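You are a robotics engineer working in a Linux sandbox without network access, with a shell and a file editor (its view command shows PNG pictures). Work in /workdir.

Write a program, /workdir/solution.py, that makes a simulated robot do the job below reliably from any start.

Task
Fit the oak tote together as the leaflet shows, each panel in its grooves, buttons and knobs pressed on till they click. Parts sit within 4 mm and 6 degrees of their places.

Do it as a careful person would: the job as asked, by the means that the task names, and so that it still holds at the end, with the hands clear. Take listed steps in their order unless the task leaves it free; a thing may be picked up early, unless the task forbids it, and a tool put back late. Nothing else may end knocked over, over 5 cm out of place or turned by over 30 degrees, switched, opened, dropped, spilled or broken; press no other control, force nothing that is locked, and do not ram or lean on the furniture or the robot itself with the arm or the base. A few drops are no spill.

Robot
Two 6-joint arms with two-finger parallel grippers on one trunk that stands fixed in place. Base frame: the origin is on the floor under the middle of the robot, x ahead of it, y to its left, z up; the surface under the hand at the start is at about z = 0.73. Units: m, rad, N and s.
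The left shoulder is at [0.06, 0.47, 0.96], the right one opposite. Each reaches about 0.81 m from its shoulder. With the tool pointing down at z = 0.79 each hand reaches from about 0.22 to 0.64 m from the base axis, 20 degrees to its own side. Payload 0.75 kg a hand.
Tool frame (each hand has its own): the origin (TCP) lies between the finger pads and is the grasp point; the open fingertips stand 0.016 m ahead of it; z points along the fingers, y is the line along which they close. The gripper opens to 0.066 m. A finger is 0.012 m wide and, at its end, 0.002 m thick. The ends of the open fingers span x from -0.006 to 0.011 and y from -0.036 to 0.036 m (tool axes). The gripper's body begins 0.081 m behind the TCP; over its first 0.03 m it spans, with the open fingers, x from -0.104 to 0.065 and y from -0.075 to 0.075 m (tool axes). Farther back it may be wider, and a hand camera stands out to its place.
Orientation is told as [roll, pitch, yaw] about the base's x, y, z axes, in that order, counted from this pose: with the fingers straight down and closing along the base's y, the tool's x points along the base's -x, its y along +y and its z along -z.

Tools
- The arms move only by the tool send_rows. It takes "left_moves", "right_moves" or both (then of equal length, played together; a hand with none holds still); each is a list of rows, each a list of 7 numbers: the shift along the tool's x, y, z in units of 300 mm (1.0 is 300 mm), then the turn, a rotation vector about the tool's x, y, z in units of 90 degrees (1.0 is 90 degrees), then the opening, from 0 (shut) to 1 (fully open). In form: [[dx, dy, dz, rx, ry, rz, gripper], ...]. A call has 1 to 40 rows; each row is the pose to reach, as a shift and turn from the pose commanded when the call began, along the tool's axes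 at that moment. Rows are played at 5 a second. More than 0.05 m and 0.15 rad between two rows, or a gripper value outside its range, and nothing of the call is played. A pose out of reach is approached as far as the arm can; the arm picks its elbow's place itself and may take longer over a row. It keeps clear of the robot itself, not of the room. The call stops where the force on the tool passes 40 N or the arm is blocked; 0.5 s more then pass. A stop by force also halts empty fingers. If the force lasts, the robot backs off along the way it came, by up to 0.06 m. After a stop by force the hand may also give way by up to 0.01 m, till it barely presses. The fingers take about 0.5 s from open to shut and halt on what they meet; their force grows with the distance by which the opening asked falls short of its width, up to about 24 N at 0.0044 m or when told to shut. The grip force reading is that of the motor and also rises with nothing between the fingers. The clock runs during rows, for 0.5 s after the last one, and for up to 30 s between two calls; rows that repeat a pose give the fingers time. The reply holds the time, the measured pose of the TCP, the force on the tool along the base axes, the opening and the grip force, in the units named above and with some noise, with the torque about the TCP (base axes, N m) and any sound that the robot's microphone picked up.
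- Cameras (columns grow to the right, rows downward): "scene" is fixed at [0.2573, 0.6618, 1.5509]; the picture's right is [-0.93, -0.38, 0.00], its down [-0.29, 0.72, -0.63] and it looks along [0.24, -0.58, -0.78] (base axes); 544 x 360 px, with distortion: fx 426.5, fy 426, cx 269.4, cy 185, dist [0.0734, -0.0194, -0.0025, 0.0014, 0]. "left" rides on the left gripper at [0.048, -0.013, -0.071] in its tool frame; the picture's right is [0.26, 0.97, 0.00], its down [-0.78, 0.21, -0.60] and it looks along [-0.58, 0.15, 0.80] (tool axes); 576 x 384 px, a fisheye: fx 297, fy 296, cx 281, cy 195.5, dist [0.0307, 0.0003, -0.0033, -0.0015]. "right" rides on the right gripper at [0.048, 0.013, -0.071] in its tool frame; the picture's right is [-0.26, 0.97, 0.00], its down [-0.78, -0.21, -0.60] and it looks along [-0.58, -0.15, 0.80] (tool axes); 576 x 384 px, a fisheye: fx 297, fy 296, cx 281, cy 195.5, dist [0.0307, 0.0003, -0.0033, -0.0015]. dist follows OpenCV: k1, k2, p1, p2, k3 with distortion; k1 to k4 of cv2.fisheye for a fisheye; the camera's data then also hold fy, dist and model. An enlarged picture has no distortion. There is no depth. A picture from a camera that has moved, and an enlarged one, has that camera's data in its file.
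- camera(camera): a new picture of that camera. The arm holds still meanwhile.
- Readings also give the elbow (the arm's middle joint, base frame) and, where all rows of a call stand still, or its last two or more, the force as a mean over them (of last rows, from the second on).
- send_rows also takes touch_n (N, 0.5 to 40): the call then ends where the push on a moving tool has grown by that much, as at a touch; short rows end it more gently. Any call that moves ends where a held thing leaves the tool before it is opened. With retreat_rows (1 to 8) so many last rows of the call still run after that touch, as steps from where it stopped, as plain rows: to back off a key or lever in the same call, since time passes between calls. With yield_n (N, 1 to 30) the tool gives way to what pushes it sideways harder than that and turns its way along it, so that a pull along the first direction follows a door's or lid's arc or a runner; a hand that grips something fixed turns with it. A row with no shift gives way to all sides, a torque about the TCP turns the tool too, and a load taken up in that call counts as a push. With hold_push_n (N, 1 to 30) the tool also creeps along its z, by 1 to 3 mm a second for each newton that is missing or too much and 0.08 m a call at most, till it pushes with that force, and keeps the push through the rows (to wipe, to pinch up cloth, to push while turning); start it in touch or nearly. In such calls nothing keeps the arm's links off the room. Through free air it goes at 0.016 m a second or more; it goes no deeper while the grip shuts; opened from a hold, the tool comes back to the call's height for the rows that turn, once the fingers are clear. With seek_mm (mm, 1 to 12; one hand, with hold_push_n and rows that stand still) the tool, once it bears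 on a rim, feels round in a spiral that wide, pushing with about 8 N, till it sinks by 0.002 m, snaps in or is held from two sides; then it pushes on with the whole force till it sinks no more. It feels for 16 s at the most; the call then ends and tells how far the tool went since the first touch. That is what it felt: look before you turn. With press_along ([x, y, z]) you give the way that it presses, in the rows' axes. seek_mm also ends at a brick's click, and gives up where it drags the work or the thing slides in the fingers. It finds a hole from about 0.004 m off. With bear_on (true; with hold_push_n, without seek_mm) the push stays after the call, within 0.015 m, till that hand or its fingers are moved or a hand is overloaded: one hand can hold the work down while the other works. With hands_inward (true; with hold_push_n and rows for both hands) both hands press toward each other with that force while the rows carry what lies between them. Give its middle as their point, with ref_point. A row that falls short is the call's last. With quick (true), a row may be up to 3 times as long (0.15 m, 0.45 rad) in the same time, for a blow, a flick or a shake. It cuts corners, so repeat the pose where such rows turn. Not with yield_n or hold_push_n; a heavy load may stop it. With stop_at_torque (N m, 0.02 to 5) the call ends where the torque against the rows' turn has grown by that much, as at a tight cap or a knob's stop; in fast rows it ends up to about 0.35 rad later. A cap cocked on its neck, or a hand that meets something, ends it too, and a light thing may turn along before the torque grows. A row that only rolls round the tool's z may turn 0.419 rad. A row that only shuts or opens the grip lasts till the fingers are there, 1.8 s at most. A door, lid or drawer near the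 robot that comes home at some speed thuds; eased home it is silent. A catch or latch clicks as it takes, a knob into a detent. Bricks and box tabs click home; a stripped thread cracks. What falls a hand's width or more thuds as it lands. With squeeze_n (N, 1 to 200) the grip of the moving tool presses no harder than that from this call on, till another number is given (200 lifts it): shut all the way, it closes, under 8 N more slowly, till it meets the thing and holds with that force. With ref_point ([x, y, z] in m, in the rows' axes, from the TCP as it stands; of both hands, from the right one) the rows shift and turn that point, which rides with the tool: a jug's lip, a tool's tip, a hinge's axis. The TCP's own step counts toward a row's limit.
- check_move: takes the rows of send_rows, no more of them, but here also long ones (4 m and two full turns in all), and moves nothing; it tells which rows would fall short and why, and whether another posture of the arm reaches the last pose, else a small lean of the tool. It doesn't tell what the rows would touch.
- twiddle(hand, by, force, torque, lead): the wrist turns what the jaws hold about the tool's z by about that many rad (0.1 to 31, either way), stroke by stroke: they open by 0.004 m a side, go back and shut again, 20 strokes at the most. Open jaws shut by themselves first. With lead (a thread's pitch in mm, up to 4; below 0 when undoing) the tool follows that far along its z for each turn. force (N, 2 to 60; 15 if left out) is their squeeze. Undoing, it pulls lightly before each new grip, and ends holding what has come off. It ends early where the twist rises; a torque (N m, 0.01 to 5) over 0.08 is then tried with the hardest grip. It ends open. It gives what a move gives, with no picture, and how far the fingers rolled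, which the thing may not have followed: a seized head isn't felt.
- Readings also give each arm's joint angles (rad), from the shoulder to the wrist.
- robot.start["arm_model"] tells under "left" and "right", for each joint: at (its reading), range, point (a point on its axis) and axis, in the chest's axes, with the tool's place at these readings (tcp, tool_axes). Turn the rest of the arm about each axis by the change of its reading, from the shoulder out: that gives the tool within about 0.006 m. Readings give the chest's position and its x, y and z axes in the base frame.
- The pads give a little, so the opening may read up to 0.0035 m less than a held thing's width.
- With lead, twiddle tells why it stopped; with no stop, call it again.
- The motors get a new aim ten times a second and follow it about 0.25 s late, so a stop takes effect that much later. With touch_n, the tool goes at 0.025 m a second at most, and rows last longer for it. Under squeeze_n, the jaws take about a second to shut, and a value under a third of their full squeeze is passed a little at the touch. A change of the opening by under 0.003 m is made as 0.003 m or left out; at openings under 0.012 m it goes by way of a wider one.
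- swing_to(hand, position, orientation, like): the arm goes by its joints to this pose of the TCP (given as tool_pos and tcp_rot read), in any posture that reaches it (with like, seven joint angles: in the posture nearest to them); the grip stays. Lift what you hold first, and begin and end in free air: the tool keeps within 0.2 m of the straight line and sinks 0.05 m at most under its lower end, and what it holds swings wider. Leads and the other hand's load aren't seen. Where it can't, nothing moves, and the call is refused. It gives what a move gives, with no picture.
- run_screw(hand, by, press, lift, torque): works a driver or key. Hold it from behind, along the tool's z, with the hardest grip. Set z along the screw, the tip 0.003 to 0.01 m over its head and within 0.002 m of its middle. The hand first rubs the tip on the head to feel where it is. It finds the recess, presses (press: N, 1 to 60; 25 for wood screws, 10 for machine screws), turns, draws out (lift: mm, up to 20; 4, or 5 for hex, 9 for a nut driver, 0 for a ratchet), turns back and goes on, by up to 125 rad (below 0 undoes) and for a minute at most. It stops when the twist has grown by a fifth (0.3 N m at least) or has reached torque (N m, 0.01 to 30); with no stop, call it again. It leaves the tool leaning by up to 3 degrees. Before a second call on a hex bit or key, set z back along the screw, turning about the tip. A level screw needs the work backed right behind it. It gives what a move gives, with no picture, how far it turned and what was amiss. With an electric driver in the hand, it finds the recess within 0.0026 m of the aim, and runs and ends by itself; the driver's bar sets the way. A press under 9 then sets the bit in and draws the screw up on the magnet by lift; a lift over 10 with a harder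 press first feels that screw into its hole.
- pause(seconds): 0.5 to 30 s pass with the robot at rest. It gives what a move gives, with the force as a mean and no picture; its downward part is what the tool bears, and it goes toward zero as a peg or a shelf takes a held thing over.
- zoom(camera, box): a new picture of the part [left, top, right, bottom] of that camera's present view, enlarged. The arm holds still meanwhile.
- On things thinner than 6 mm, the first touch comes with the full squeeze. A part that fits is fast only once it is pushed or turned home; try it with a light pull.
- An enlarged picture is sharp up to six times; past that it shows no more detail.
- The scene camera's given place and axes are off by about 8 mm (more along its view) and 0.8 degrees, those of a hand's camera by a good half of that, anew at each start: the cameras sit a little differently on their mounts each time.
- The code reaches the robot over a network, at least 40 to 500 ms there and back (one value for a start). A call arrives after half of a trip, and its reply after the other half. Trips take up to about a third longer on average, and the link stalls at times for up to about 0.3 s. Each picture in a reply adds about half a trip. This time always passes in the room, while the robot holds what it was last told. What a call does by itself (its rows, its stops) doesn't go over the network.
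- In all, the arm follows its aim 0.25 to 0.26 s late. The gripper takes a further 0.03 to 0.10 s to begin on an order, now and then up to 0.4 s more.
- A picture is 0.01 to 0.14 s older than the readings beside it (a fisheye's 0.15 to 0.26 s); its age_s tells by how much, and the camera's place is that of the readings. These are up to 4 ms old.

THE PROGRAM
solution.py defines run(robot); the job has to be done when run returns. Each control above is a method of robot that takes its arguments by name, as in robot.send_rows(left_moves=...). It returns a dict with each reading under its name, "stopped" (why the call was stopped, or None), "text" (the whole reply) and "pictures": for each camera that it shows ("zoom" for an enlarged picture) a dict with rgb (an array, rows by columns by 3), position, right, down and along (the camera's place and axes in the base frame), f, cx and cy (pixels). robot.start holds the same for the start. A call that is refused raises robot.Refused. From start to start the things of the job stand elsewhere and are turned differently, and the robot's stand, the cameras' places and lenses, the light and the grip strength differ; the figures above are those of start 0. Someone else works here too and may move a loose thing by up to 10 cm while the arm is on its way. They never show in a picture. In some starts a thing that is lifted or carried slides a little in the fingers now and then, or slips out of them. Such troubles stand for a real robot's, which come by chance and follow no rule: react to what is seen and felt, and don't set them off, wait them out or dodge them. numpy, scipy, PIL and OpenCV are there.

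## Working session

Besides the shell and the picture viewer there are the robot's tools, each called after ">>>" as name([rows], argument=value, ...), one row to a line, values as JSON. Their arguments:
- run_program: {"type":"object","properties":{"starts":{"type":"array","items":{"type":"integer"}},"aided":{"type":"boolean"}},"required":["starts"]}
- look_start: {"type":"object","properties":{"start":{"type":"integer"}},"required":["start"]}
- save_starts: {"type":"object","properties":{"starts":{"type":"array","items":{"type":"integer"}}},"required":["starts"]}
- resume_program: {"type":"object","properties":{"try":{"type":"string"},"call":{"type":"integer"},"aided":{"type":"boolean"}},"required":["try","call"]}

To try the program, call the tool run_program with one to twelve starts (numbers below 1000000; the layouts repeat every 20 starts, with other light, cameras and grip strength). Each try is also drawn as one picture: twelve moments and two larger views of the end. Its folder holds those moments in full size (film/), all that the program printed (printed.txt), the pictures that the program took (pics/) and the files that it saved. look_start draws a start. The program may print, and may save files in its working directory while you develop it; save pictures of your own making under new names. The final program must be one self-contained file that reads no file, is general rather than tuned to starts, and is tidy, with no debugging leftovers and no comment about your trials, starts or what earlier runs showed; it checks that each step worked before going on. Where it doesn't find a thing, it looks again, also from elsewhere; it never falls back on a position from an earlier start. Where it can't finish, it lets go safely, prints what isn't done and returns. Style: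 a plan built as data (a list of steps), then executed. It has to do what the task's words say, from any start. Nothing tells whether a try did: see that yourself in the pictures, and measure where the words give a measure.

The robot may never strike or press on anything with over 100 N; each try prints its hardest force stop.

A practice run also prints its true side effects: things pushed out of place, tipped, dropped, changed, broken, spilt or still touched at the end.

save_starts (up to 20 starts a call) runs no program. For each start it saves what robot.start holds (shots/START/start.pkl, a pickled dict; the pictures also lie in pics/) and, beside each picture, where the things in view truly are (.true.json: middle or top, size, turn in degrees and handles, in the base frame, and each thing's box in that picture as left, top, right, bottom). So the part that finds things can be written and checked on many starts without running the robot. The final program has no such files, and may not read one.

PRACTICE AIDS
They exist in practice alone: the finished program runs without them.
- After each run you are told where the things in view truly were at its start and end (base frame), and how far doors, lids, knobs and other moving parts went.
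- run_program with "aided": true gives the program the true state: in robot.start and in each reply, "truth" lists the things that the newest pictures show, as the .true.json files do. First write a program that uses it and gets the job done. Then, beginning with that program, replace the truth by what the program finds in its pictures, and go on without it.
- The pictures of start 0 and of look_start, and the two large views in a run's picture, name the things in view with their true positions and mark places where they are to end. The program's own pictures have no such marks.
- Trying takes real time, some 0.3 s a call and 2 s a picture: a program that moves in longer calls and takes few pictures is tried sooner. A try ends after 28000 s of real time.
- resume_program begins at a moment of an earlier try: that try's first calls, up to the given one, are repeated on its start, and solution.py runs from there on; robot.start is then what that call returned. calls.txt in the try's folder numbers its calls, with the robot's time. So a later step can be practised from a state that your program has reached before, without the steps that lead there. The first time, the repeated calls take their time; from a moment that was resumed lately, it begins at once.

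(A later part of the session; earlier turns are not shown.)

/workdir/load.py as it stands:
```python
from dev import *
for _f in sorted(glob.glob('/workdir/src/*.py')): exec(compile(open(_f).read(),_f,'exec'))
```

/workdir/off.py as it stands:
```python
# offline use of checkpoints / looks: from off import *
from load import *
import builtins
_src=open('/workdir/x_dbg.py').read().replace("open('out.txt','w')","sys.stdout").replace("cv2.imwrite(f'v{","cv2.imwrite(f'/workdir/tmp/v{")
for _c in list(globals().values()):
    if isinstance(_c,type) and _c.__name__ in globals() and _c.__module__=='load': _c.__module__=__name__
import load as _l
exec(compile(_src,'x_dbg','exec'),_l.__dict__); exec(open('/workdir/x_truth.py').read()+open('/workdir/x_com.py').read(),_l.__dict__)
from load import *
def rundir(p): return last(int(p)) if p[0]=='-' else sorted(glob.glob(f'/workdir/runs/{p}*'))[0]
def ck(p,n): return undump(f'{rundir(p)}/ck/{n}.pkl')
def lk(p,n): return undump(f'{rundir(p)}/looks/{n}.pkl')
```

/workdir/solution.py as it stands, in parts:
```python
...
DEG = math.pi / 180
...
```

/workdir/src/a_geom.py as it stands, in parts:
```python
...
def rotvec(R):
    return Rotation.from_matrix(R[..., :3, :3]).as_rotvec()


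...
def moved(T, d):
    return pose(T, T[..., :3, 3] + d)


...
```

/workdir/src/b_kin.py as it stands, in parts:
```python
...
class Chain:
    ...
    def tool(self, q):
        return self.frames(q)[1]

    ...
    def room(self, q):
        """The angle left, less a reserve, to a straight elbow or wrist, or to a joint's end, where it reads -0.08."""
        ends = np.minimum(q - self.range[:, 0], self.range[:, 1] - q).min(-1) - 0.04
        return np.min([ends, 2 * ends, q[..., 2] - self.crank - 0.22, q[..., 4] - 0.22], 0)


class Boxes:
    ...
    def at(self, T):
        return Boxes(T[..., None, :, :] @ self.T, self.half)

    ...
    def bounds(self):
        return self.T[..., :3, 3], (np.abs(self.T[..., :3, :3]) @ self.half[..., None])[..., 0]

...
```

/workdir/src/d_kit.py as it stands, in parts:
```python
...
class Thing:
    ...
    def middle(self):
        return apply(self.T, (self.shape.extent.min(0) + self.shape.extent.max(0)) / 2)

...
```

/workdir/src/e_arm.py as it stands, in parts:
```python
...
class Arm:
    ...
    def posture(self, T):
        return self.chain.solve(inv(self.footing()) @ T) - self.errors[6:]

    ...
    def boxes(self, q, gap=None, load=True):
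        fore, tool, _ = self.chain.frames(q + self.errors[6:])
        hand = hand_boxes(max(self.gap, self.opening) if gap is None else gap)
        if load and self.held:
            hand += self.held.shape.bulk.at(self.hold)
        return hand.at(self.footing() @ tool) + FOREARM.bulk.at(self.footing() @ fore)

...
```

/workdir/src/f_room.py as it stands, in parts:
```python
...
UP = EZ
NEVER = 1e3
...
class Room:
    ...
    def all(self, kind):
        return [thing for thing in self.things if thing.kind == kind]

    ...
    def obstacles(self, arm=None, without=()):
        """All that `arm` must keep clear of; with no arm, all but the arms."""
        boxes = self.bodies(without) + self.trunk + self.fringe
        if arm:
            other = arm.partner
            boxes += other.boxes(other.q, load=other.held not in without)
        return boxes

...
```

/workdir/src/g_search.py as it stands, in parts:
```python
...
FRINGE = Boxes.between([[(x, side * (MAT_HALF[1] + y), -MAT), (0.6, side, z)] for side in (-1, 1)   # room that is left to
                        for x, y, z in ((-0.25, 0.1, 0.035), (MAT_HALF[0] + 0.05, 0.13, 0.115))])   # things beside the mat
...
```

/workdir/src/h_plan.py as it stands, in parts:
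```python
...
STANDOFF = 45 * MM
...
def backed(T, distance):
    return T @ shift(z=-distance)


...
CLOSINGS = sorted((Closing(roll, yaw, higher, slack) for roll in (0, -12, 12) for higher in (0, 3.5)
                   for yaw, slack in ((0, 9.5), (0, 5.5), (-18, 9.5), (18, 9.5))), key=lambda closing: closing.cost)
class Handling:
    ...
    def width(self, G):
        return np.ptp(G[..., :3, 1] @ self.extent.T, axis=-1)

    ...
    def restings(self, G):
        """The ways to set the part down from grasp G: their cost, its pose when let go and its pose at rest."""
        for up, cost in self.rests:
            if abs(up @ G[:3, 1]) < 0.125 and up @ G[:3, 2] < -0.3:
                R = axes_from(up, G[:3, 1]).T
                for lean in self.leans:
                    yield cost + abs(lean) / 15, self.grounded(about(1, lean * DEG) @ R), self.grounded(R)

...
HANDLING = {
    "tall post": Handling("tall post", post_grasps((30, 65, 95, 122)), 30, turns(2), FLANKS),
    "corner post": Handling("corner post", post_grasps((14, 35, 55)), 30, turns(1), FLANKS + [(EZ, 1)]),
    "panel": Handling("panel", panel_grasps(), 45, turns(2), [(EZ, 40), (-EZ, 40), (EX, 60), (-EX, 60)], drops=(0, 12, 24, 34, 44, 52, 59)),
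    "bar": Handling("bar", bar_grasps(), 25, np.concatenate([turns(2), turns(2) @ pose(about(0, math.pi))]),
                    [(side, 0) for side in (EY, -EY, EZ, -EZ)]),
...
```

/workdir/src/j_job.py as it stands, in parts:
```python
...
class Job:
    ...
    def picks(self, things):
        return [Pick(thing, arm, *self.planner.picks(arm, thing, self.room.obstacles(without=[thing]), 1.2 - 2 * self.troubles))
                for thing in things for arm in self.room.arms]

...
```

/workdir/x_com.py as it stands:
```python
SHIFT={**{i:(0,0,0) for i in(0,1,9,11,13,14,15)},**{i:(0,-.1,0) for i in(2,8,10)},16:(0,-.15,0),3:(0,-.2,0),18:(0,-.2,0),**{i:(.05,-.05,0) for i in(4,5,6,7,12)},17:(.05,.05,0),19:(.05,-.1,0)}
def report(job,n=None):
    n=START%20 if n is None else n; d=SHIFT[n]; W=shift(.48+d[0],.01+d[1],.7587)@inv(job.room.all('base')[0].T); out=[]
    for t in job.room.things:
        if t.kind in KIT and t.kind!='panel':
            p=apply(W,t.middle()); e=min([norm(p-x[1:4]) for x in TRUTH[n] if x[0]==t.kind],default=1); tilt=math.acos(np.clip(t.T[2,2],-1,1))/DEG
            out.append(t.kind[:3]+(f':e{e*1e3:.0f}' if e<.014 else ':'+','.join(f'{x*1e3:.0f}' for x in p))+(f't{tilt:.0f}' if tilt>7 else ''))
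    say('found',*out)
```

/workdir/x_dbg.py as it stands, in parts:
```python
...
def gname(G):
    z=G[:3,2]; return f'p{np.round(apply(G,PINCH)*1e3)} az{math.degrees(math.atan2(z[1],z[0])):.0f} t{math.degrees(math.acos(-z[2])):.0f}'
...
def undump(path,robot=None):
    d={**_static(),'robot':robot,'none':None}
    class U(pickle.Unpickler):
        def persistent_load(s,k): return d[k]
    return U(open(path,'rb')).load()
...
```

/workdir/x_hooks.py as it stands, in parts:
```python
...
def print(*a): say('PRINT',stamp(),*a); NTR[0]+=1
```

```bash
cd /workdir && export OMP_NUM_THREADS=1 OPENBLAS_NUM_THREADS=1 && cat > tmp/w12.py <<'E'
import sys; sys.path.insert(0,'/workdir')
from off import *
np.set_printoptions(precision=2,suppress=True)
job,step=undump('tmp/fail12.pkl'); room=job.room
for t in room.all('knob'):
    print(t.placed, t.middle()*1e3, t.T[:3,2])
t=[t for t in room.all('knob') if not t.placed][0]
how=HANDLING['knob']
for arm in room.arms:
    c,cl=job.planner.picks(arm,t,room.obstacles(without=[t]),1.2)
    print(arm.name,(c<NEVER).sum())
    for k in np.argsort(c)[:10]:
        if c[k]<NEVER: print('  ',gname(how.G[k]),c[k],how.costs[k],arm.room(cl[k].tool(t.T@how.G[k])),len(list(how.restings(how.G[k]))))
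    tools=t.T@how.G
    r=arm.room(tools); print(' max room',r.max(), (r>-0.08).sum())
print(room.fringe.bounds(), room.furniture.bounds())
E
python tmp/w12.py; ls runs | grep -E "start(12|32)$"
```

```text
True [577.09 -42.54 930.05] [0. 0. 1.]
False [ 707.78 -181.21  743.06] [ 0.95  0.28 -0.1 ]
left 0
 max room -0.4078461050105479 0
right 0
 max room 0.03075086966411126 16
(array([[ 0.67, -0.79,  0.75],
       [ 0.91, -0.81,  0.79],
       [ 0.68,  0.71,  0.75],
       [ 0.91,  0.72,  0.79]]), array([[0.43, 0.25, 0.02],
       [0.19, 0.24, 0.06],
       [0.43, 0.25, 0.02],
       [0.19, 0.24, 0.06]])) (array([[ 0.7 ,  0.  ,  0.36],
       [ 0.5 , -0.04,  0.72],
       [ 0.86,  0.01,  0.85]]), array([[0.5 , 1.  , 0.36],
       [0.18, 0.4 , 0.02],
       [0.12, 0.22, 0.15]]))
006_start12
024_start12
028_start32
```

```bash
cd /workdir && export OMP_NUM_THREADS=1 OPENBLAS_NUM_THREADS=1 && cat >> tmp/w12.py <<'E'
arm=room.arms[1]
obs=room.obstacles(without=[t])
for name,T0 in (('new',t.T),)+tuple(('old',x.T) for x in undump('tmp/found_old/found12.pkl')[0].room.all('knob') if x.T[2,2]<.5):
  print(name,T0[:3,3]*1e3,T0[:3,2])
  for cl in CLOSINGS[:1]+[c for c in CLOSINGS if c.higher and not c.askew][:1]:
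    tools=cl.tool(T0@how.G)
    for k in np.flatnonzero(arm.room(tools)>-0.12):
        T=tools[k]; q=arm.posture(np.array([T,backed(T,STANDOFF/2),backed(T,STANDOFF)]+[moved(T,UP*.025*s) for s in (.33,.67,1)]))
        w=how.width(how.G[k])
        gap=arm.boxes(q,w+np.repeat([2*cl.slack,0],3),False).gap(obs,0.012)
        print(gname(how.G[k]),'z',T[:3,2],'y',T[:3,1],'room',arm.chain.room(q),'gap',gap*1e3)
E
python tmp/w12.py | cut -c1-230 | tail -70; grep -n "knob" runs/028_start32/out.txt | head
```

```text
p[ 0.  0. 11.] az-30 t150 z [ 0.86 -0.01 -0.52] y [ 0.29 -0.82  0.49] room [-0.03  0.07  0.15  0.01  0.03  0.05] gap [-41.89 -36.9  -42.4  -37.83 -41.4  -37.9 ]
p[ 0.  0. 11.] az-15 t150 z [ 0.82  0.11 -0.57] y [ 0.3  -0.92  0.25] room [0.03 0.05 0.07 0.05 0.05 0.05] gap [-37.35 -26.09 -39.84 -29.1  -22.84 -21.24]
p[ 0.  0. 11.] az30 t150 z [ 0.71  0.47 -0.52] y [ 0.2  -0.84 -0.5 ] room [-0.05 -0.01  0.03 -0.05 -0.06 -0.06] gap [-38.94 -27.36 -25.47 -30.69 -22.19 -13.94]
p[ 0.  0. 11.] az45 t150 z [ 0.69  0.58 -0.44] y [ 0.13 -0.69 -0.71] room [0.01 0.1  0.17 0.04 0.06 0.08] gap [-36.53 -26.73 -24.98 -28.28 -19.78 -11.53]
p[ 0.  0. 11.] az60 t150 z [ 0.68  0.65 -0.33] y [ 0.06 -0.5  -0.86] room [-0.07  0.04  0.11 -0.03  0.01  0.03] gap [-46.48 -39.02 -31.55 -38.23 -29.73 -21.48]
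p[ 0.  0. 11.] az-45 t160 z [ 0.94  0.03 -0.34] y [-0.27  0.66 -0.7 ] room [-0.1   0.03  0.1  -0.06 -0.01  0.02] gap [-46.4  -35.78 -43.11 -46.4  -46.4  -46.4 ]
p[ 0.  0. 11.] az-30 t145 z [ 0.81 -0.06 -0.58] y [-0.29  0.82 -0.49] room [-0.1   0.05  0.13 -0.05 -0.01  0.01] gap [-49.72 -46.68 -35.13 -46.14 -41.96 -37.9 ]
p[ 0.  0. 11.] az-30 t160 z [ 0.92  0.09 -0.39] y [-0.29  0.82 -0.49] room [-0.02  0.07  0.14  0.01  0.03  0.06] gap [-36.35 -33.35 -35.2  -36.35 -33.65 -29.59]
p[ 0.  0. 11.] az-15 t145 z [ 0.77  0.08 -0.63] y [-0.3   0.92 -0.25] room [0.01 0.11 0.1  0.03 0.05 0.07] gap [-23.69 -23.69 -33.92 -21.61 -19.47 -17.4 ]
p[ 0.  0. 11.] az-15 t160 z [ 0.89  0.17 -0.42] y [-0.3   0.92 -0.25] room [0.02 0.1  0.18 0.04 0.06 0.08] gap [-27.5  -28.79 -32.71 -19.25 -19.47 -17.4 ]
p[ 0.  0. 11.] az0 t145 z [ 0.73  0.22 -0.65] y [-0.28  0.96  0.01] room [-0.03 -0.07 -0.09 -0.02 -0.01 -0.  ] gap [ -1.26 -15.31 -24.23   1.04   1.04   1.04]
p[ 0.  0. 11.] az0 t160 z [ 0.86  0.26 -0.43] y [-0.28  0.96  0.01] room [0.02 0.08 0.13 0.02 0.01 0.  ] gap [-18.27 -28.77 -31.98 -10.02  -8.5   -8.5 ]
p[ 0.  0. 11.] az15 t145 z [ 0.69  0.36 -0.63] y [-0.25  0.93  0.26] room [-0.11 -0.15 -0.18 -0.1  -0.09 -0.08] gap [ -2.74 -11.   -16.03  -0.43   3.68   3.68]
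p[ 0.  0. 11.] az15 t160 z [ 0.84  0.34 -0.42] y [-0.25  0.93  0.26] room [ 0.01  0.01 -0.    0.01 -0.   -0.01] gap [-24.22 -26.04 -21.91 -15.97  -7.47  -6.65]
p[ 0.  0. 11.] az30 t145 z [ 0.65  0.49 -0.57] y [-0.2   0.84  0.5 ] room [-0.01 -0.01  0.   -0.01 -0.   -0.  ] gap [-12.44  -8.51  -0.83  -2.13   2.47   7.87]
p[ 0.  0. 11.] az30 t160 z [ 0.82  0.42 -0.39] y [-0.2   0.84  0.5 ] room [0.04 0.05 0.03 0.06 0.06 0.05] gap [-27.37 -18.67 -13.75 -19.12 -10.62  -4.12]
p[ 0.  0. 11.] az45 t145 z [ 0.63  0.61 -0.48] y [-0.13  0.69  0.71] room [0.01 0.09 0.17 0.03 0.05 0.07] gap [-23.31 -14.25 -11.5  -13.13  -4.63   3.62]
p[ 0.  0. 11.] az45 t160 z [ 0.81  0.49 -0.33] y [-0.13  0.69  0.71] room [0.02 0.09 0.16 0.04 0.06 0.08] gap [-35.91 -28.43 -22.28 -27.66 -19.16 -10.91]
p[ 0.  0. 11.] az60 t145 z [ 0.61  0.7  -0.36] y [-0.06  0.5   0.86] room [-0.1   0.03  0.1  -0.06 -0.01  0.02] gap [-38.6  -30.42 -22.25 -30.35 -21.85 -13.6 ]
p[ 0.  0. 11.] az60 t160 z [ 0.8   0.54 -0.26] y [-0.06  0.5   0.86] room [-0.04  0.05  0.12  0.    0.03  0.05] gap [-48.72 -42.83 -36.95 -40.47 -31.97 -23.72]
p[ 0.  0. 11.] az-30 t150 z [ 0.86 -0.01 -0.52] y [ 0.29 -0.82  0.49] room [-0.01  0.08  0.16  0.01  0.04  0.06] gap [-40.17 -35.08 -40.58 -37.91 -40.23 -36.18]
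p[ 0.  0. 11.] az-15 t150 z [ 0.82  0.11 -0.57] y [ 0.3  -0.92  0.25] room [0.04 0.05 0.07 0.05 0.05 0.05] gap [-33.85 -25.41 -37.85 -25.6  -22.17 -20.38]
p[ 0.  0. 11.] az30 t150 z [ 0.71  0.47 -0.52] y [ 0.2  -0.84 -0.5 ] room [-0.05 -0.01  0.02 -0.05 -0.06 -0.06] gap [-35.44 -23.86 -23.1  -27.19 -18.69 -10.44]
p[ 0.  0. 11.] az45 t150 z [ 0.69  0.58 -0.44] y [ 0.13 -0.69 -0.71] room [0.02 0.1  0.18 0.04 0.07 0.09] gap [-33.03 -23.23 -22.18 -24.78 -16.28  -8.03]
p[ 0.  0. 11.] az60 t150 z [ 0.68  0.65 -0.33] y [ 0.06 -0.5  -0.86] room [-0.05  0.05  0.12 -0.01  0.02  0.04] gap [-42.98 -35.52 -28.05 -34.73 -26.23 -17.98]
p[ 0.  0. 11.] az-45 t160 z [ 0.94  0.03 -0.34] y [-0.27  0.66 -0.7 ] room [-0.08  0.04  0.11 -0.04  0.    0.03] gap [-46.4  -35.78 -39.61 -46.4  -46.4  -44.34]
p[ 0.  0. 11.] az-30 t145 z [ 0.81 -0.06 -0.58] y [-0.29  0.82 -0.49] room [-0.08  0.06  0.14 -0.04  0.    0.02] gap [-48.47 -45.99 -35.13 -44.42 -40.24 -36.18]
p[ 0.  0. 11.] az-30 t160 z [ 0.92  0.09 -0.39] y [-0.29  0.82 -0.49] room [0.   0.08 0.15 0.02 0.04 0.06] gap [-36.35 -31.99 -33.48 -36.11 -31.93 -30.1 ]
p[ 0.  0. 11.] az-15 t145 z [ 0.77  0.08 -0.63] y [-0.3   0.92 -0.25] room [0.02 0.11 0.1  0.04 0.06 0.08] gap [-22.81 -22.81 -33.68 -20.73 -18.59 -16.52]
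p[ 0.  0. 11.] az-15 t160 z [ 0.89  0.17 -0.42] y [-0.3   0.92 -0.25] room [0.03 0.11 0.19 0.05 0.07 0.08] gap [-24.   -30.27 -32.71 -20.48 -18.59 -16.52]
old [ 695.15 -185.    744.47] [ 0.96  0.28 -0.08]
p[ 0.  0. 11.] az0 t145 z [ 0.73  0.23 -0.64] y [-0.28  0.96  0.02] room [-0.06 -0.1  -0.12 -0.06 -0.05 -0.04] gap [ -2.59 -16.63 -24.94  -0.56   0.67   0.67]
p[ 0.  0. 11.] az0 t160 z [ 0.87  0.26 -0.42] y [-0.28  0.96  0.02] room [0.04 0.11 0.11 0.04 0.03 0.02] gap [-23.4  -29.56 -32.3  -15.15  -9.13  -9.13]
p[ 0.  0. 11.] az15 t130 z [ 0.5   0.37 -0.79] y [-0.25  0.93  0.28] room [-0.12  0.06  0.16 -0.08 -0.04 -0.01] gap [-5.17 11.61 11.61  5.72 12.   12.  ]
p[ 0.  0. 11.] az15 t160 z [ 0.85  0.35 -0.4 ] y [-0.25  0.93  0.28] room [-0.   -0.03 -0.05  0.    0.    0.01] gap [-29.21 -26.88 -20.95 -20.96 -12.46  -7.57]
p[ 0.  0. 11.] az30 t145 z [ 0.66  0.5  -0.56] y [-0.2   0.83  0.52] room [-0.01  0.    0.02 -0.   -0.   -0.  ] gap [-16.17 -12.46  -6.68  -4.07  -1.17   4.38]
p[ 0.  0. 11.] az30 t160 z [ 0.82  0.43 -0.37] y [-0.2   0.83  0.52] room [0.03 0.05 0.03 0.05 0.07 0.08] gap [-32.2  -23.9  -18.24 -23.95 -15.45  -7.2 ]
p[ 0.  0. 11.] az45 t145 z [ 0.63  0.62 -0.46] y [-0.14  0.68  0.72] room [-0.01  0.08  0.16  0.02  0.04  0.06] gap [-27.23 -18.17 -16.84 -18.74 -10.24  -1.99]
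p[ 0.  0. 11.] az45 t160 z [ 0.81  0.5  -0.31] y [-0.14  0.68  0.72] room [0.   0.08 0.14 0.02 0.05 0.07] gap [-41.37 -34.32 -27.26 -33.12 -24.62 -16.37]
p[ 0.  0. 11.] az60 t160 z [ 0.8   0.55 -0.24] y [-0.07  0.48  0.87] room [-0.07  0.04  0.1  -0.03  0.01  0.03] gap [-53.97 -48.53 -43.09 -45.72 -37.22 -28.97]
p[ 0.  0. 11.] az-30 t150 z [ 0.86  0.   -0.51] y [ 0.29 -0.83  0.48] room [-0.02  0.08  0.15  0.01  0.03  0.05] gap [-41.29 -36.35 -41.85 -37.33 -39.44 -37.44]
p[ 0.  0. 11.] az-15 t150 z [ 0.82  0.12 -0.56] y [ 0.29 -0.93  0.24] room [0.03 0.05 0.07 0.04 0.04 0.04] gap [-39.07 -26.57 -39.27 -30.82 -23.35 -21.58]
p[ 0.  0. 11.] az30 t150 z [ 0.72  0.48 -0.5 ] y [ 0.2  -0.83 -0.52] room [-0.03  0.02  0.06 -0.03 -0.04 -0.04] gap [-40.84 -29.64 -27.72 -32.59 -24.09 -15.84]
p[ 0.  0. 11.] az45 t150 z [ 0.7   0.58 -0.42] y [ 0.14 -0.68 -0.72] room [0.01 0.09 0.16 0.03 0.05 0.07] gap [-38.2  -28.83 -27.58 -29.95 -21.45 -13.2 ]
p[ 0.  0. 11.] az60 t150 z [ 0.68  0.66 -0.31] y [ 0.07 -0.48 -0.87] room [-0.08  0.03  0.1  -0.04  0.    0.03] gap [-48.37 -41.36 -34.35 -40.12 -31.62 -23.37]
p[ 0.  0. 11.] az-45 t160 z [ 0.95  0.03 -0.32] y [-0.26  0.68 -0.69] room [-0.1   0.03  0.1  -0.06 -0.01  0.02] gap [-45.67 -36.46 -43.88 -45.67 -45.67 -45.67]
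p[ 0.  0. 11.] az-30 t145 z [ 0.82 -0.05 -0.57] y [-0.29  0.83 -0.48] room [-0.08  0.06  0.14 -0.04  0.    0.02] gap [-47.46 -45.99 -36.28 -45.48 -41.4  -37.44]
p[ 0.  0. 11.] az-30 t160 z [ 0.92  0.1  -0.38] y [-0.29  0.83 -0.48] room [-0.02  0.07  0.14  0.01  0.04  0.06] gap [-35.23 -33.29 -34.44 -35.23 -33.25 -29.3 ]
p[ 0.  0. 11.] az-15 t145 z [ 0.78  0.09 -0.62] y [-0.29  0.93 -0.24] room [0.02 0.08 0.08 0.04 0.06 0.08] gap [-22.51 -22.51 -35.24 -20.55 -18.53 -16.57]
p[ 0.  0. 11.] az-15 t160 z [ 0.89  0.18 -0.41] y [-0.29  0.93 -0.24] room [0.02 0.1  0.18 0.04 0.06 0.08] gap [-28.45 -29.05 -31.35 -20.2  -18.53 -16.57]
p[ 0.  0. 11.] az0 t145 z [ 0.73  0.23 -0.64] y [-0.28  0.96  0.02] room [-0.06 -0.1  -0.12 -0.05 -0.04 -0.03] gap [ -2.18 -16.63 -25.15   0.64   0.67   0.67]
p[ 0.  0. 11.] az0 t160 z [ 0.87  0.26 -0.42] y [-0.28  0.96  0.02] room [0.04 0.1  0.12 0.04 0.03 0.02] gap [-19.9  -29.56 -31.02 -11.65  -9.13  -9.13]
p[ 0.  0. 11.] az15 t130 z [ 0.5   0.37 -0.79] y [-0.25  0.93  0.28] room [-0.1   0.07  0.16 -0.07 -0.03  0.  ] gap [-1.67 12.   12.    9.22 12.   12.  ]
p[ 0.  0. 11.] az15 t160 z [ 0.85  0.35 -0.4 ] y [-0.25  0.93  0.28] room [-0.   -0.03 -0.05  0.    0.01  0.01] gap [-25.71 -26.88 -20.95 -17.46  -8.96  -7.57]
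p[ 0.  0. 11.] az30 t145 z [ 0.66  0.5  -0.56] y [-0.2   0.83  0.52] room [-0.    0.    0.02 -0.   -0.   -0.  ] gap [-13.5  -10.1   -3.18  -2.87   1.18   6.74]
p[ 0.  0. 11.] az30 t160 z [ 0.82  0.43 -0.37] y [-0.2   0.83  0.52] room [0.04 0.05 0.04 0.06 0.08 0.08] gap [-28.7  -20.4  -15.54 -20.45 -11.95  -5.05]
p[ 0.  0. 11.] az45 t145 z [ 0.63  0.62 -0.46] y [-0.14  0.68  0.72] room [0.01 0.09 0.17 0.03 0.05 0.07] gap [-24.4  -15.31 -14.29 -15.24  -6.74   1.51]
p[ 0.  0. 11.] az45 t160 z [ 0.81  0.5  -0.31] y [-0.14  0.68  0.72] room [0.01 0.09 0.15 0.03 0.06 0.08] gap [-37.87 -30.82 -23.76 -29.62 -21.12 -12.87]
p[ 0.  0. 11.] az60 t145 z [ 0.62  0.71 -0.34] y [-0.07  0.48  0.87] room [-0.11  0.02  0.09 -0.06 -0.02  0.01] gap [-40.55 -32.84 -25.12 -32.3  -23.8  -15.55]
p[ 0.  0. 11.] az60 t160 z [ 0.8   0.55 -0.24] y [-0.07  0.48  0.87] room [-0.05  0.04  0.11 -0.01  0.02  0.04] gap [-50.47 -45.03 -39.59 -42.22 -33.72 -25.47]
p[ 0.  0. 11.] az-30 t150 z [ 0.86  0.   -0.51] y [ 0.29 -0.83  0.48] room [-0.    0.08  0.16  0.02  0.04  0.06] gap [-39.61 -34.57 -40.07 -35.87 -39.71 -35.77]
p[ 0.  0. 11.] az-15 t150 z [ 0.82  0.12 -0.56] y [ 0.29 -0.93  0.24] room [0.04 0.05 0.07 0.04 0.04 0.04] gap [-35.57 -26.19 -37.33 -27.32 -22.6  -20.83]
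p[ 0.  0. 11.] az30 t150 z [ 0.72  0.48 -0.5 ] y [ 0.2  -0.83 -0.52] room [-0.03  0.01  0.05 -0.03 -0.04 -0.04] gap [-37.34 -26.14 -25.28 -29.09 -20.59 -12.34]
p[ 0.  0. 11.] az45 t150 z [ 0.7   0.58 -0.42] y [ 0.14 -0.68 -0.72] room [0.02 0.1  0.17 0.04 0.06 0.08] gap [-34.7  -25.33 -24.73 -26.45 -17.95  -9.7 ]
p[ 0.  0. 11.] az60 t150 z [ 0.68  0.66 -0.31] y [ 0.07 -0.48 -0.87] room [-0.06  0.04  0.11 -0.02  0.01  0.04] gap [-44.87 -37.86 -30.85 -36.62 -28.12 -19.87]
p[ 0.  0. 11.] az-45 t160 z [ 0.95  0.03 -0.32] y [-0.26  0.68 -0.69] room [-0.08  0.04  0.1  -0.04  0.    0.03] gap [-45.67 -34.93 -40.38 -45.67 -45.67 -44.41]
p[ 0.  0. 11.] az-30 t145 z [ 0.82 -0.05 -0.57] y [-0.29  0.83 -0.48] room [-0.06  0.06  0.15 -0.02  0.01  0.03] gap [-47.75 -44.31 -36.28 -43.8  -39.72 -35.77]
p[ 0.  0. 11.] az-30 t160 z [ 0.92  0.1  -0.38] y [-0.29  0.83 -0.48] room [0.   0.08 0.15 0.02 0.04 0.07] gap [-35.23 -31.17 -32.48 -35.23 -31.57 -28.39]
p[ 0.  0. 11.] az-15 t145 z [ 0.78  0.09 -0.62] y [-0.29  0.93 -0.24] room [0.03 0.09 0.08 0.05 0.06 0.08] gap [-21.68 -21.68 -35.18 -19.72 -17.7  -15.74]
p[ 0.  0. 11.] az-15 t160 z [ 0.89  0.18 -0.41] y [-0.29  0.93 -0.24] room [0.03 0.11 0.18 0.05 0.07 0.09] gap [-24.95 -30.48 -31.35 -19.08 -17.7  -15.74]
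```

```bash
cd /workdir && export OMP_NUM_THREADS=1 OPENBLAS_NUM_THREADS=1 && cat > tmp/w12.py <<'E'
import sys; sys.path.insert(0,'/workdir')
from off import *
np.set_printoptions(precision=2,suppress=True)
for f in ('tmp/found12.pkl','tmp/found_old/found12.pkl'):
  job,base=undump(f); room=job.room; room.fringe=FRINGE.at(room.mat.T)
  t=[t for t in room.all('knob') if t.T[2,2]<.5][0]
  how=HANDLING['knob']; arm=room.arms[1]; obs=room.obstacles(without=[t])
  c,cl=job.planner.picks(arm,t,obs,2); print(f,t.T[:3,3]*1e3,t.T[:3,2],np.sort(c)[:4], 'errors',arm.errors*1e3)
  res=[]
  for cl in CLOSINGS:
    tools=cl.tool(t.T@how.G)
    for k in np.flatnonzero(arm.room(tools)>-0.12):
        T=tools[k]; q=arm.posture(np.array([T,backed(T,STANDOFF/2),backed(T,STANDOFF)]+[moved(T,UP*.025*s) for s in (.33,.67,1)]))
        w=how.width(how.G[k])
        gap=arm.boxes(q,w+np.repeat([2*cl.slack,0],3),False).gap(obs,0.012); r=arm.chain.room(q)
        res.append((min(gap.min()*1e3+1,(r.min()+.08)*100),gname(how.G[k]),np.round(rotvec(cl.skew)/DEG),cl.higher,'room',r,'gap',gap*1e3,'q',q[np.argmin(r)],np.ptp(q,axis=0).max()))
  for r in sorted(res,key=first,reverse=True)[:4]: print(*r)
print(arm.chain.range, arm.chain.crank)
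E
python tmp/w12.py | cut -c1-260; grep -n -A4 "def room" bak/src_c9a/b_kin.py
```

```text
tmp/found12.pkl [ 695.42 -184.85  744.34] [ 0.95  0.28 -0.1 ] [1000. 1000. 1000. 1000.] errors [ -3.87  -0.15  -1.96   1.49   4.63   0.45   5.03  -2.71  -1.45 -21.53  42.21 -40.38]
-6.0363296539647155 p[ 0.  0. 11.] az0 t145 [12.  0.  0.] 0.0035 room [-0.02  0.09  0.18  0.01  0.03  0.05] gap [-7.04 -3.49 -4.49 -0.69  1.35  4.94] q [ 0.52  1.19  0.84 -0.92  0.44  1.09] 0.2850583118679382
-6.0363296539647155 p[ 0.  0. 11.] az0 t145 [12.  0.  0.] 0.0035 room [-0.02  0.09  0.18  0.01  0.03  0.05] gap [-7.04 -3.49 -3.62 -0.69  1.35  4.94] q [ 0.52  1.19  0.84 -0.92  0.44  1.09] 0.2850583118679382
-8.439412307292214 p[ 0.  0. 11.] az-15 t145 [ 0.  0. 18.] 0.0035 room [0.02 0.11 0.1  0.04 0.06 0.08] gap [-5.52 -9.44 -8.69 -2.36 -2.36 -1.29] q [ 0.5   1.16  0.9  -0.93  0.35  1.2 ] 0.3248166316547232
-8.657923086576584 p[ 0.  0. 11.] az-15 t145 [0. 0. 0.] 0.0035 room [0.02 0.11 0.1  0.04 0.06 0.08] gap [-9.66 -7.02  0.53 -6.36 -6.36 -6.36] q [ 0.5   1.16  0.9  -0.93  0.35  0.89] 0.3239678295948536
tmp/found_old/found12.pkl [ 695.15 -185.    744.47] [ 0.96  0.28 -0.08] [1000. 1000. 1000. 1000.] errors [ -3.87  -0.09  -1.98   1.35   4.77   0.45   4.99  -2.93  -1.46 -21.53  42.37 -40.35]
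-3.969927196979306 p[ 0.  0. 11.] az-15 t130 [-12.   0.  18.] 0.0035 room [-0.12  0.06  0.16 -0.08 -0.05 -0.02] gap [-0.36 -3.75 -3.76 -0.36 -0.36 -0.36] q [ 0.43  1.24  0.61 -0.08  0.62  0.4 ] 0.3251530374265168
-6.761734496600909 p[ 0.  0. 11.] az0 t145 [12.  0.  0.] 0.0035 room [0.   0.1  0.17 0.02 0.04 0.06] gap [-7.76 -5.71 -6.71 -1.35  0.41  3.05] q [ 0.52  1.18  0.87 -0.96  0.42  1.15] 0.28317431075669064
-6.761734496600909 p[ 0.  0. 11.] az0 t145 [12.  0.  0.] 0.0035 room [0.   0.1  0.17 0.02 0.04 0.06] gap [-7.76 -5.71 -4.83 -1.35  0.41  3.05] q [ 0.52  1.18  0.87 -0.96  0.42  1.15] 0.28317431075669064
-7.7684123489479795 p[ 0.  0. 11.] az15 t130 [ 0.  0. 18.] 0.0035 room [-0.1   0.07  0.16 -0.06 -0.03  0.  ] gap [-5.06 -8.77 -7.48 -2.36  1.41  2.13] q [0.36 1.23 0.65 0.3  0.59 0.37] 0.3155829302679658
[[-3.05  3.05]
 [-1.82  1.22]
 [ 0.03  3.11]
 [-3.05  3.05]
 [-1.83  2.2 ]
 [-3.05  3.05]] 0.19593353646232148
62:    def room(self, q):
63-        """The angle left to the nearest joint limit, straight elbow or straight wrist."""
64-        limits = np.minimum(q - self.range[:, 0], self.range[:, 1] - q).min(-1) - 0.04
65-        return np.minimum(limits, np.minimum(q[..., 2] - self.crank - 0.22, q[..., 4] - 0.22))
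66-
```

```bash
cd /workdir && cat src/d_kit.py | cut -c1-170
```

```text
# --------------------------------------------------------------------------------------
# The kit's parts and the hand
# --------------------------------------------------------------------------------------
POST_HALF, TENON_HALF, TENON_LENGTH, PEG_RADIUS = 12.85 * MM, 5.9 * MM, 16.2 * MM, 4.7 * MM
GROOVE_HALF, GROOVE_DEPTH = 3.35 * MM, 5.8 * MM
CORNER_BODY, CORNER_TOP, TALL_BODY, TALL_TOP = 71.2 * MM, 80.8 * MM, 139.6 * MM, 168.8 * MM
PANEL_HALF = np.array([49.9, 2.9, 34.6]) * MM
BAR_HALF, BAR_NECK, BAR_HOLE = np.array([73, 13, 9.6]) * MM, 43.5 * MM, 5 * MM
BASE_HALF, BOARD, HOLE_HALF, PITCH = np.array([78, 136]) * MM, 19.5 * MM, 6.75 * MM, 116 * MM
MAT, MAT_HALF, STAND_HALF = 9.2 * MM, np.array([178.5, 398]) * MM, np.array([110.2, 54.4]) * MM
BUTTON_PROFILE = np.array([(15.1, 0), (15.9, 0.8), (15.9, 11.7), (12.8, 16), (7.7, 17.9)]) * MM
KNOB_PROFILE = np.array([(12.4, 0), (13.4, 1), (13.4, 20), (10.4, 23.9), (5.4, 25.9)]) * MM
CAP_HOLE = 5.5 * MM
SLOTS = [upright(np.array([46 * k - 115, 0, 39.3]) * MM, math.pi / 2) for k in range(6)]
HOLES = [(x * PITCH / 2, y * PITCH) for x in (-1, 1) for y in (-1, 0, 1)]


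def post_shape(grooves, body, top):
    """Origin at the shoulder above the tenon; `grooves` numbers the sides, counted from +x."""
    h, w, d, t, r = POST_HALF, GROOVE_HALF, GROOVE_DEPTH, TENON_HALF, PEG_RADIUS
    shape, outline = Shape(2 * MM), []
    for k in range(4):
        R = about(2, k * math.pi / 2)
        side = [(h, -h), (h, -w), (h - d, -w), (h - d, w), (h, w)] if k in grooves else [(h, -h)]
        outline += [tuple(R[:2, :2] @ p) for p in side]
        for a, b in [(-h, -w), (w, h)] if k in grooves else [(-h, h)]:
            corners = np.array([R @ (h - d - MM, a, 0), R @ (h, b, body)])
            shape.core(corners.min(0), corners.max(0))
    shape.prism(outline, 0, body).core((d - h, d - h, 0), (h - d, h - d, body)).fill((-h, -h, 0), (h, h, body))
    for corner in square(0, 0, t):
        shape.line((*corner, 1.3 * MM - TENON_LENGTH), (*corner, 0))
    shape.loop(square(0, 0, t), 0).loop(square(0, 0, t - 0.5 * MM), 0.5 * MM - TENON_LENGTH)
    shape.core((0.5 * MM - t, 0.5 * MM - t, -TENON_LENGTH), (t - 0.5 * MM, t - 0.5 * MM, 0))
    shape.fill((-t, -t, -TENON_LENGTH), (t, t, 0)).fill((-r, -r, body), (r, r, top)).ring(0, 0, top, r - 1.2 * MM)
    return shape.lathe([(r, body), (r, top - 1.2 * MM), (r - 1.2 * MM, top)])


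def bar_shape():
    shape, (x, y, z) = Shape(2 * MM), BAR_HALF
    for side in (-1, 1):
        lo, hi = sorted((side * BAR_NECK, side * x))
        shape.block((lo, -y, -z), (hi, y, z))
        for face in (-z, z):
            shape.ring(side * PITCH / 2, 0, face, BAR_HOLE)
    return shape.core((-BAR_NECK, 2 * MM - y, 2 * MM - z), (BAR_NECK, y - 2 * MM, z - 2 * MM)).fill(
        (-BAR_NECK, -y, -z), (BAR_NECK, y, z))


def cap_shape(profile):
    """A button or knob; origin in the middle of its underside."""
    shape, (r, h) = Shape(1.5 * MM).lathe(profile).ring(0, 0, 0, CAP_HOLE), profile.max(0)
    slab = Boxes.between([(-0.92 * r, -0.39 * r, 0), (0.92 * r, 0.39 * r, h)])
    for k in range(4):
        shape.bulk += slab.at(upright((0, 0, 0), k * math.pi / 4))
    return shape


def board_shape(half, holes, hole):
    """Origin in the middle of the top face."""
    shape = Shape(4 * MM).block((-half[0], -half[1], -BOARD), (half[0], half[1], 0))
    shape.spacing = 1.5 * MM
    for x, y in holes:
        shape.loop(square(x, y, hole), 0)
    return shape


def rack_shape(filled):
    """Origin on the mat under the middle of the row of panels."""
    shape, half = Shape(2 * MM), PANEL_HALF[[1, 0, 2]]
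    for slot in SLOTS if filled else ():
        shape.block(slot[:3, 3] - half, slot[:3, 3] + half)
    cuts = [-129.5] + [-115 + 46 * k + side * 3.5 for k in range(6) for side in (-1, 1)] + [129.5]
    for y in (-34.8, 34.8):
        for a, b in zip(cuts[::2], cuts[1::2]):
            shape.block(np.array([a, y - 8.3, 0]) * MM, np.array([b, y + 8.3, 21]) * MM)
    shape.bulk = Boxes.between(np.array([[(-129.5, y - 8.3, 0), (129.5, y + 8.3, 21)] for y in (-34.8, 34.8)]) * MM)
    return shape


def leaflet_shape():
    """Origin in the middle of the lower edge; z runs up the sheet and x points behind it."""
    shape, corners = Shape(5 * MM), [(0, -0.21, 0), (0, 0.21, 0), (0, 0.21, 0.297), (0, -0.21, 0.297)]
    for k in range(4):
        shape.line(corners[k - 1], corners[k])
    return shape.core((0, -0.21, 0), (0.002, 0.21, 0.297)).fill((0, -0.212, -0.005), (0.06, 0.212, 0.3))


GROOVES = {"tall post": (0, 2), "corner post": (0, 1)}
SHAPES = {
    "mat": Shape(5 * MM).loop(square(0, 0, *MAT_HALF), 0).core((*-MAT_HALF, -MAT), (*MAT_HALF, 0)).fill(
        (*-MAT_HALF, -0.04), (*MAT_HALF, 0)),
    "leaflet": leaflet_shape(),
    "base": board_shape(BASE_HALF, HOLES, HOLE_HALF),
    "stand": board_shape(STAND_HALF, [(x * 85 * MM, y * 33 * MM) for x in (-1, 0, 1) for y in (-1, 1)], HOLE_HALF),
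    "rack": rack_shape(False),
    "full rack": rack_shape(True),
    "tall post": post_shape(GROOVES["tall post"], TALL_BODY, TALL_TOP),
    "corner post": post_shape(GROOVES["corner post"], CORNER_BODY, CORNER_TOP),
    "panel": Shape(3 * MM).block(-PANEL_HALF, PANEL_HALF),
    "bar": bar_shape(),
    "button": cap_shape(BUTTON_PROFILE),
    "knob": cap_shape(KNOB_PROFILE),
}

FULL_GAP = 66 * MM
FINGER_BOXES = np.array([[(-5, 0, 8), (11, 5, 16)], [(-8, 0, -2), (12, 9.5, 8)], [(-12, 0, -13), (15, 14.5, -2)],
                         [(-20, 0, -33), (22, 24, -13)], [(-29, 0, -73), (29, 30, -33)]]) * MM
FINGER_CORNERS = np.array([(-1.1, 0, 16), (8.5, 0, 16), (8.5, 2.2, 16), (-1.1, 2.2, 16), (14.4, 14.5, -13),
                           (-21.3, 5.5, -40), (-28, 6.5, -48), (28, 6.5, -50), (21, 24, -33), (-19, 24, -33),
                           (26, 30, -72), (-24, 30, -72), (26, 7, -72), (-24, 7, -72)]) * MM
FINGER_EDGES = np.array([[(-1.1, 0, 16), (8.5, 0, 16)], [(-1.1, 0, 16), (-21.3, 5.5, -40)],
                         [(8.5, 2.15, 16), (14.4, 14.5, -13)]]) * MM
FINGERS = [Shape(MM).hull(FINGER_CORNERS * (1, side, 1)) for side in (-1, 1)]
BODY_BOXES = np.array([[(-25, -77, -103), (28, 77, -72)], [(36, -28, -92), (67, 28, -66)],
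                       [(20, -25, -112), (55, 25, -80)], [(-106, -27, -135), (-20, 27, -82)],
                       [(-40, -42, -230), (40, 42, -100)]]) * MM
FOREARM = Shape(MM).block((-0.035, -0.035, 0), (0.035, 0.035, 0.3))
BODY = Shape(MM)
for lowest, highest in BODY_BOXES:
    BODY.core(lowest, highest).fill(lowest, highest)


def hand_boxes(gap):
    """The hand for one opening, or for an array of them."""
    fingers = (Boxes.between(FINGER_BOXES * (1, side, 1)).at(pose(None, np.multiply.outer(gap, side * EY / 2))) for side in (1, -1))
    return sum(fingers, Boxes()) + BODY.bulk


def finger_edges(gap):
    shape = Shape(MM)
    for side in (-1, 1):
        for a, b in (FINGER_EDGES + (0, gap / 2, 0)) * (1, side, 1):
            shape.line(a, b)
    return shape


class Thing:
    """A part or fixture and where it is taken to be; `signs` counts, side by side, the sightings of a groove."""

    def __init__(self, kind, T):
        self.kind, self.shape, self.T = kind, SHAPES[kind], T
        self.checked = self.placed = self.clicked = False
        self.judged, self.signs = None, np.zeros(4)

    def move_to(self, T):
        """Takes a new pose, in which the sides may be numbered differently."""
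        self.T, self.signs = T, np.roll(self.signs, np.argmin(turn_between(T @ turns(4), self.T)))

    def misturned(self):
        """The number of quarter turns by which the grooves were seen to differ from where they are taken to be."""
        return int(np.argmax([sum(np.roll(self.signs, -k)[list(GROOVES.get(self.kind, ()))]) for k in range(4)]))

    def middle(self):
        return apply(self.T, (self.shape.extent.min(0) + self.shape.extent.max(0)) / 2)

    def size(self):
        return norm(np.ptp(self.shape.extent, axis=0))

    def corners(self):
        return apply(self.T, self.shape.extent)

    def solid(self):
        return self.shape, self.T
```

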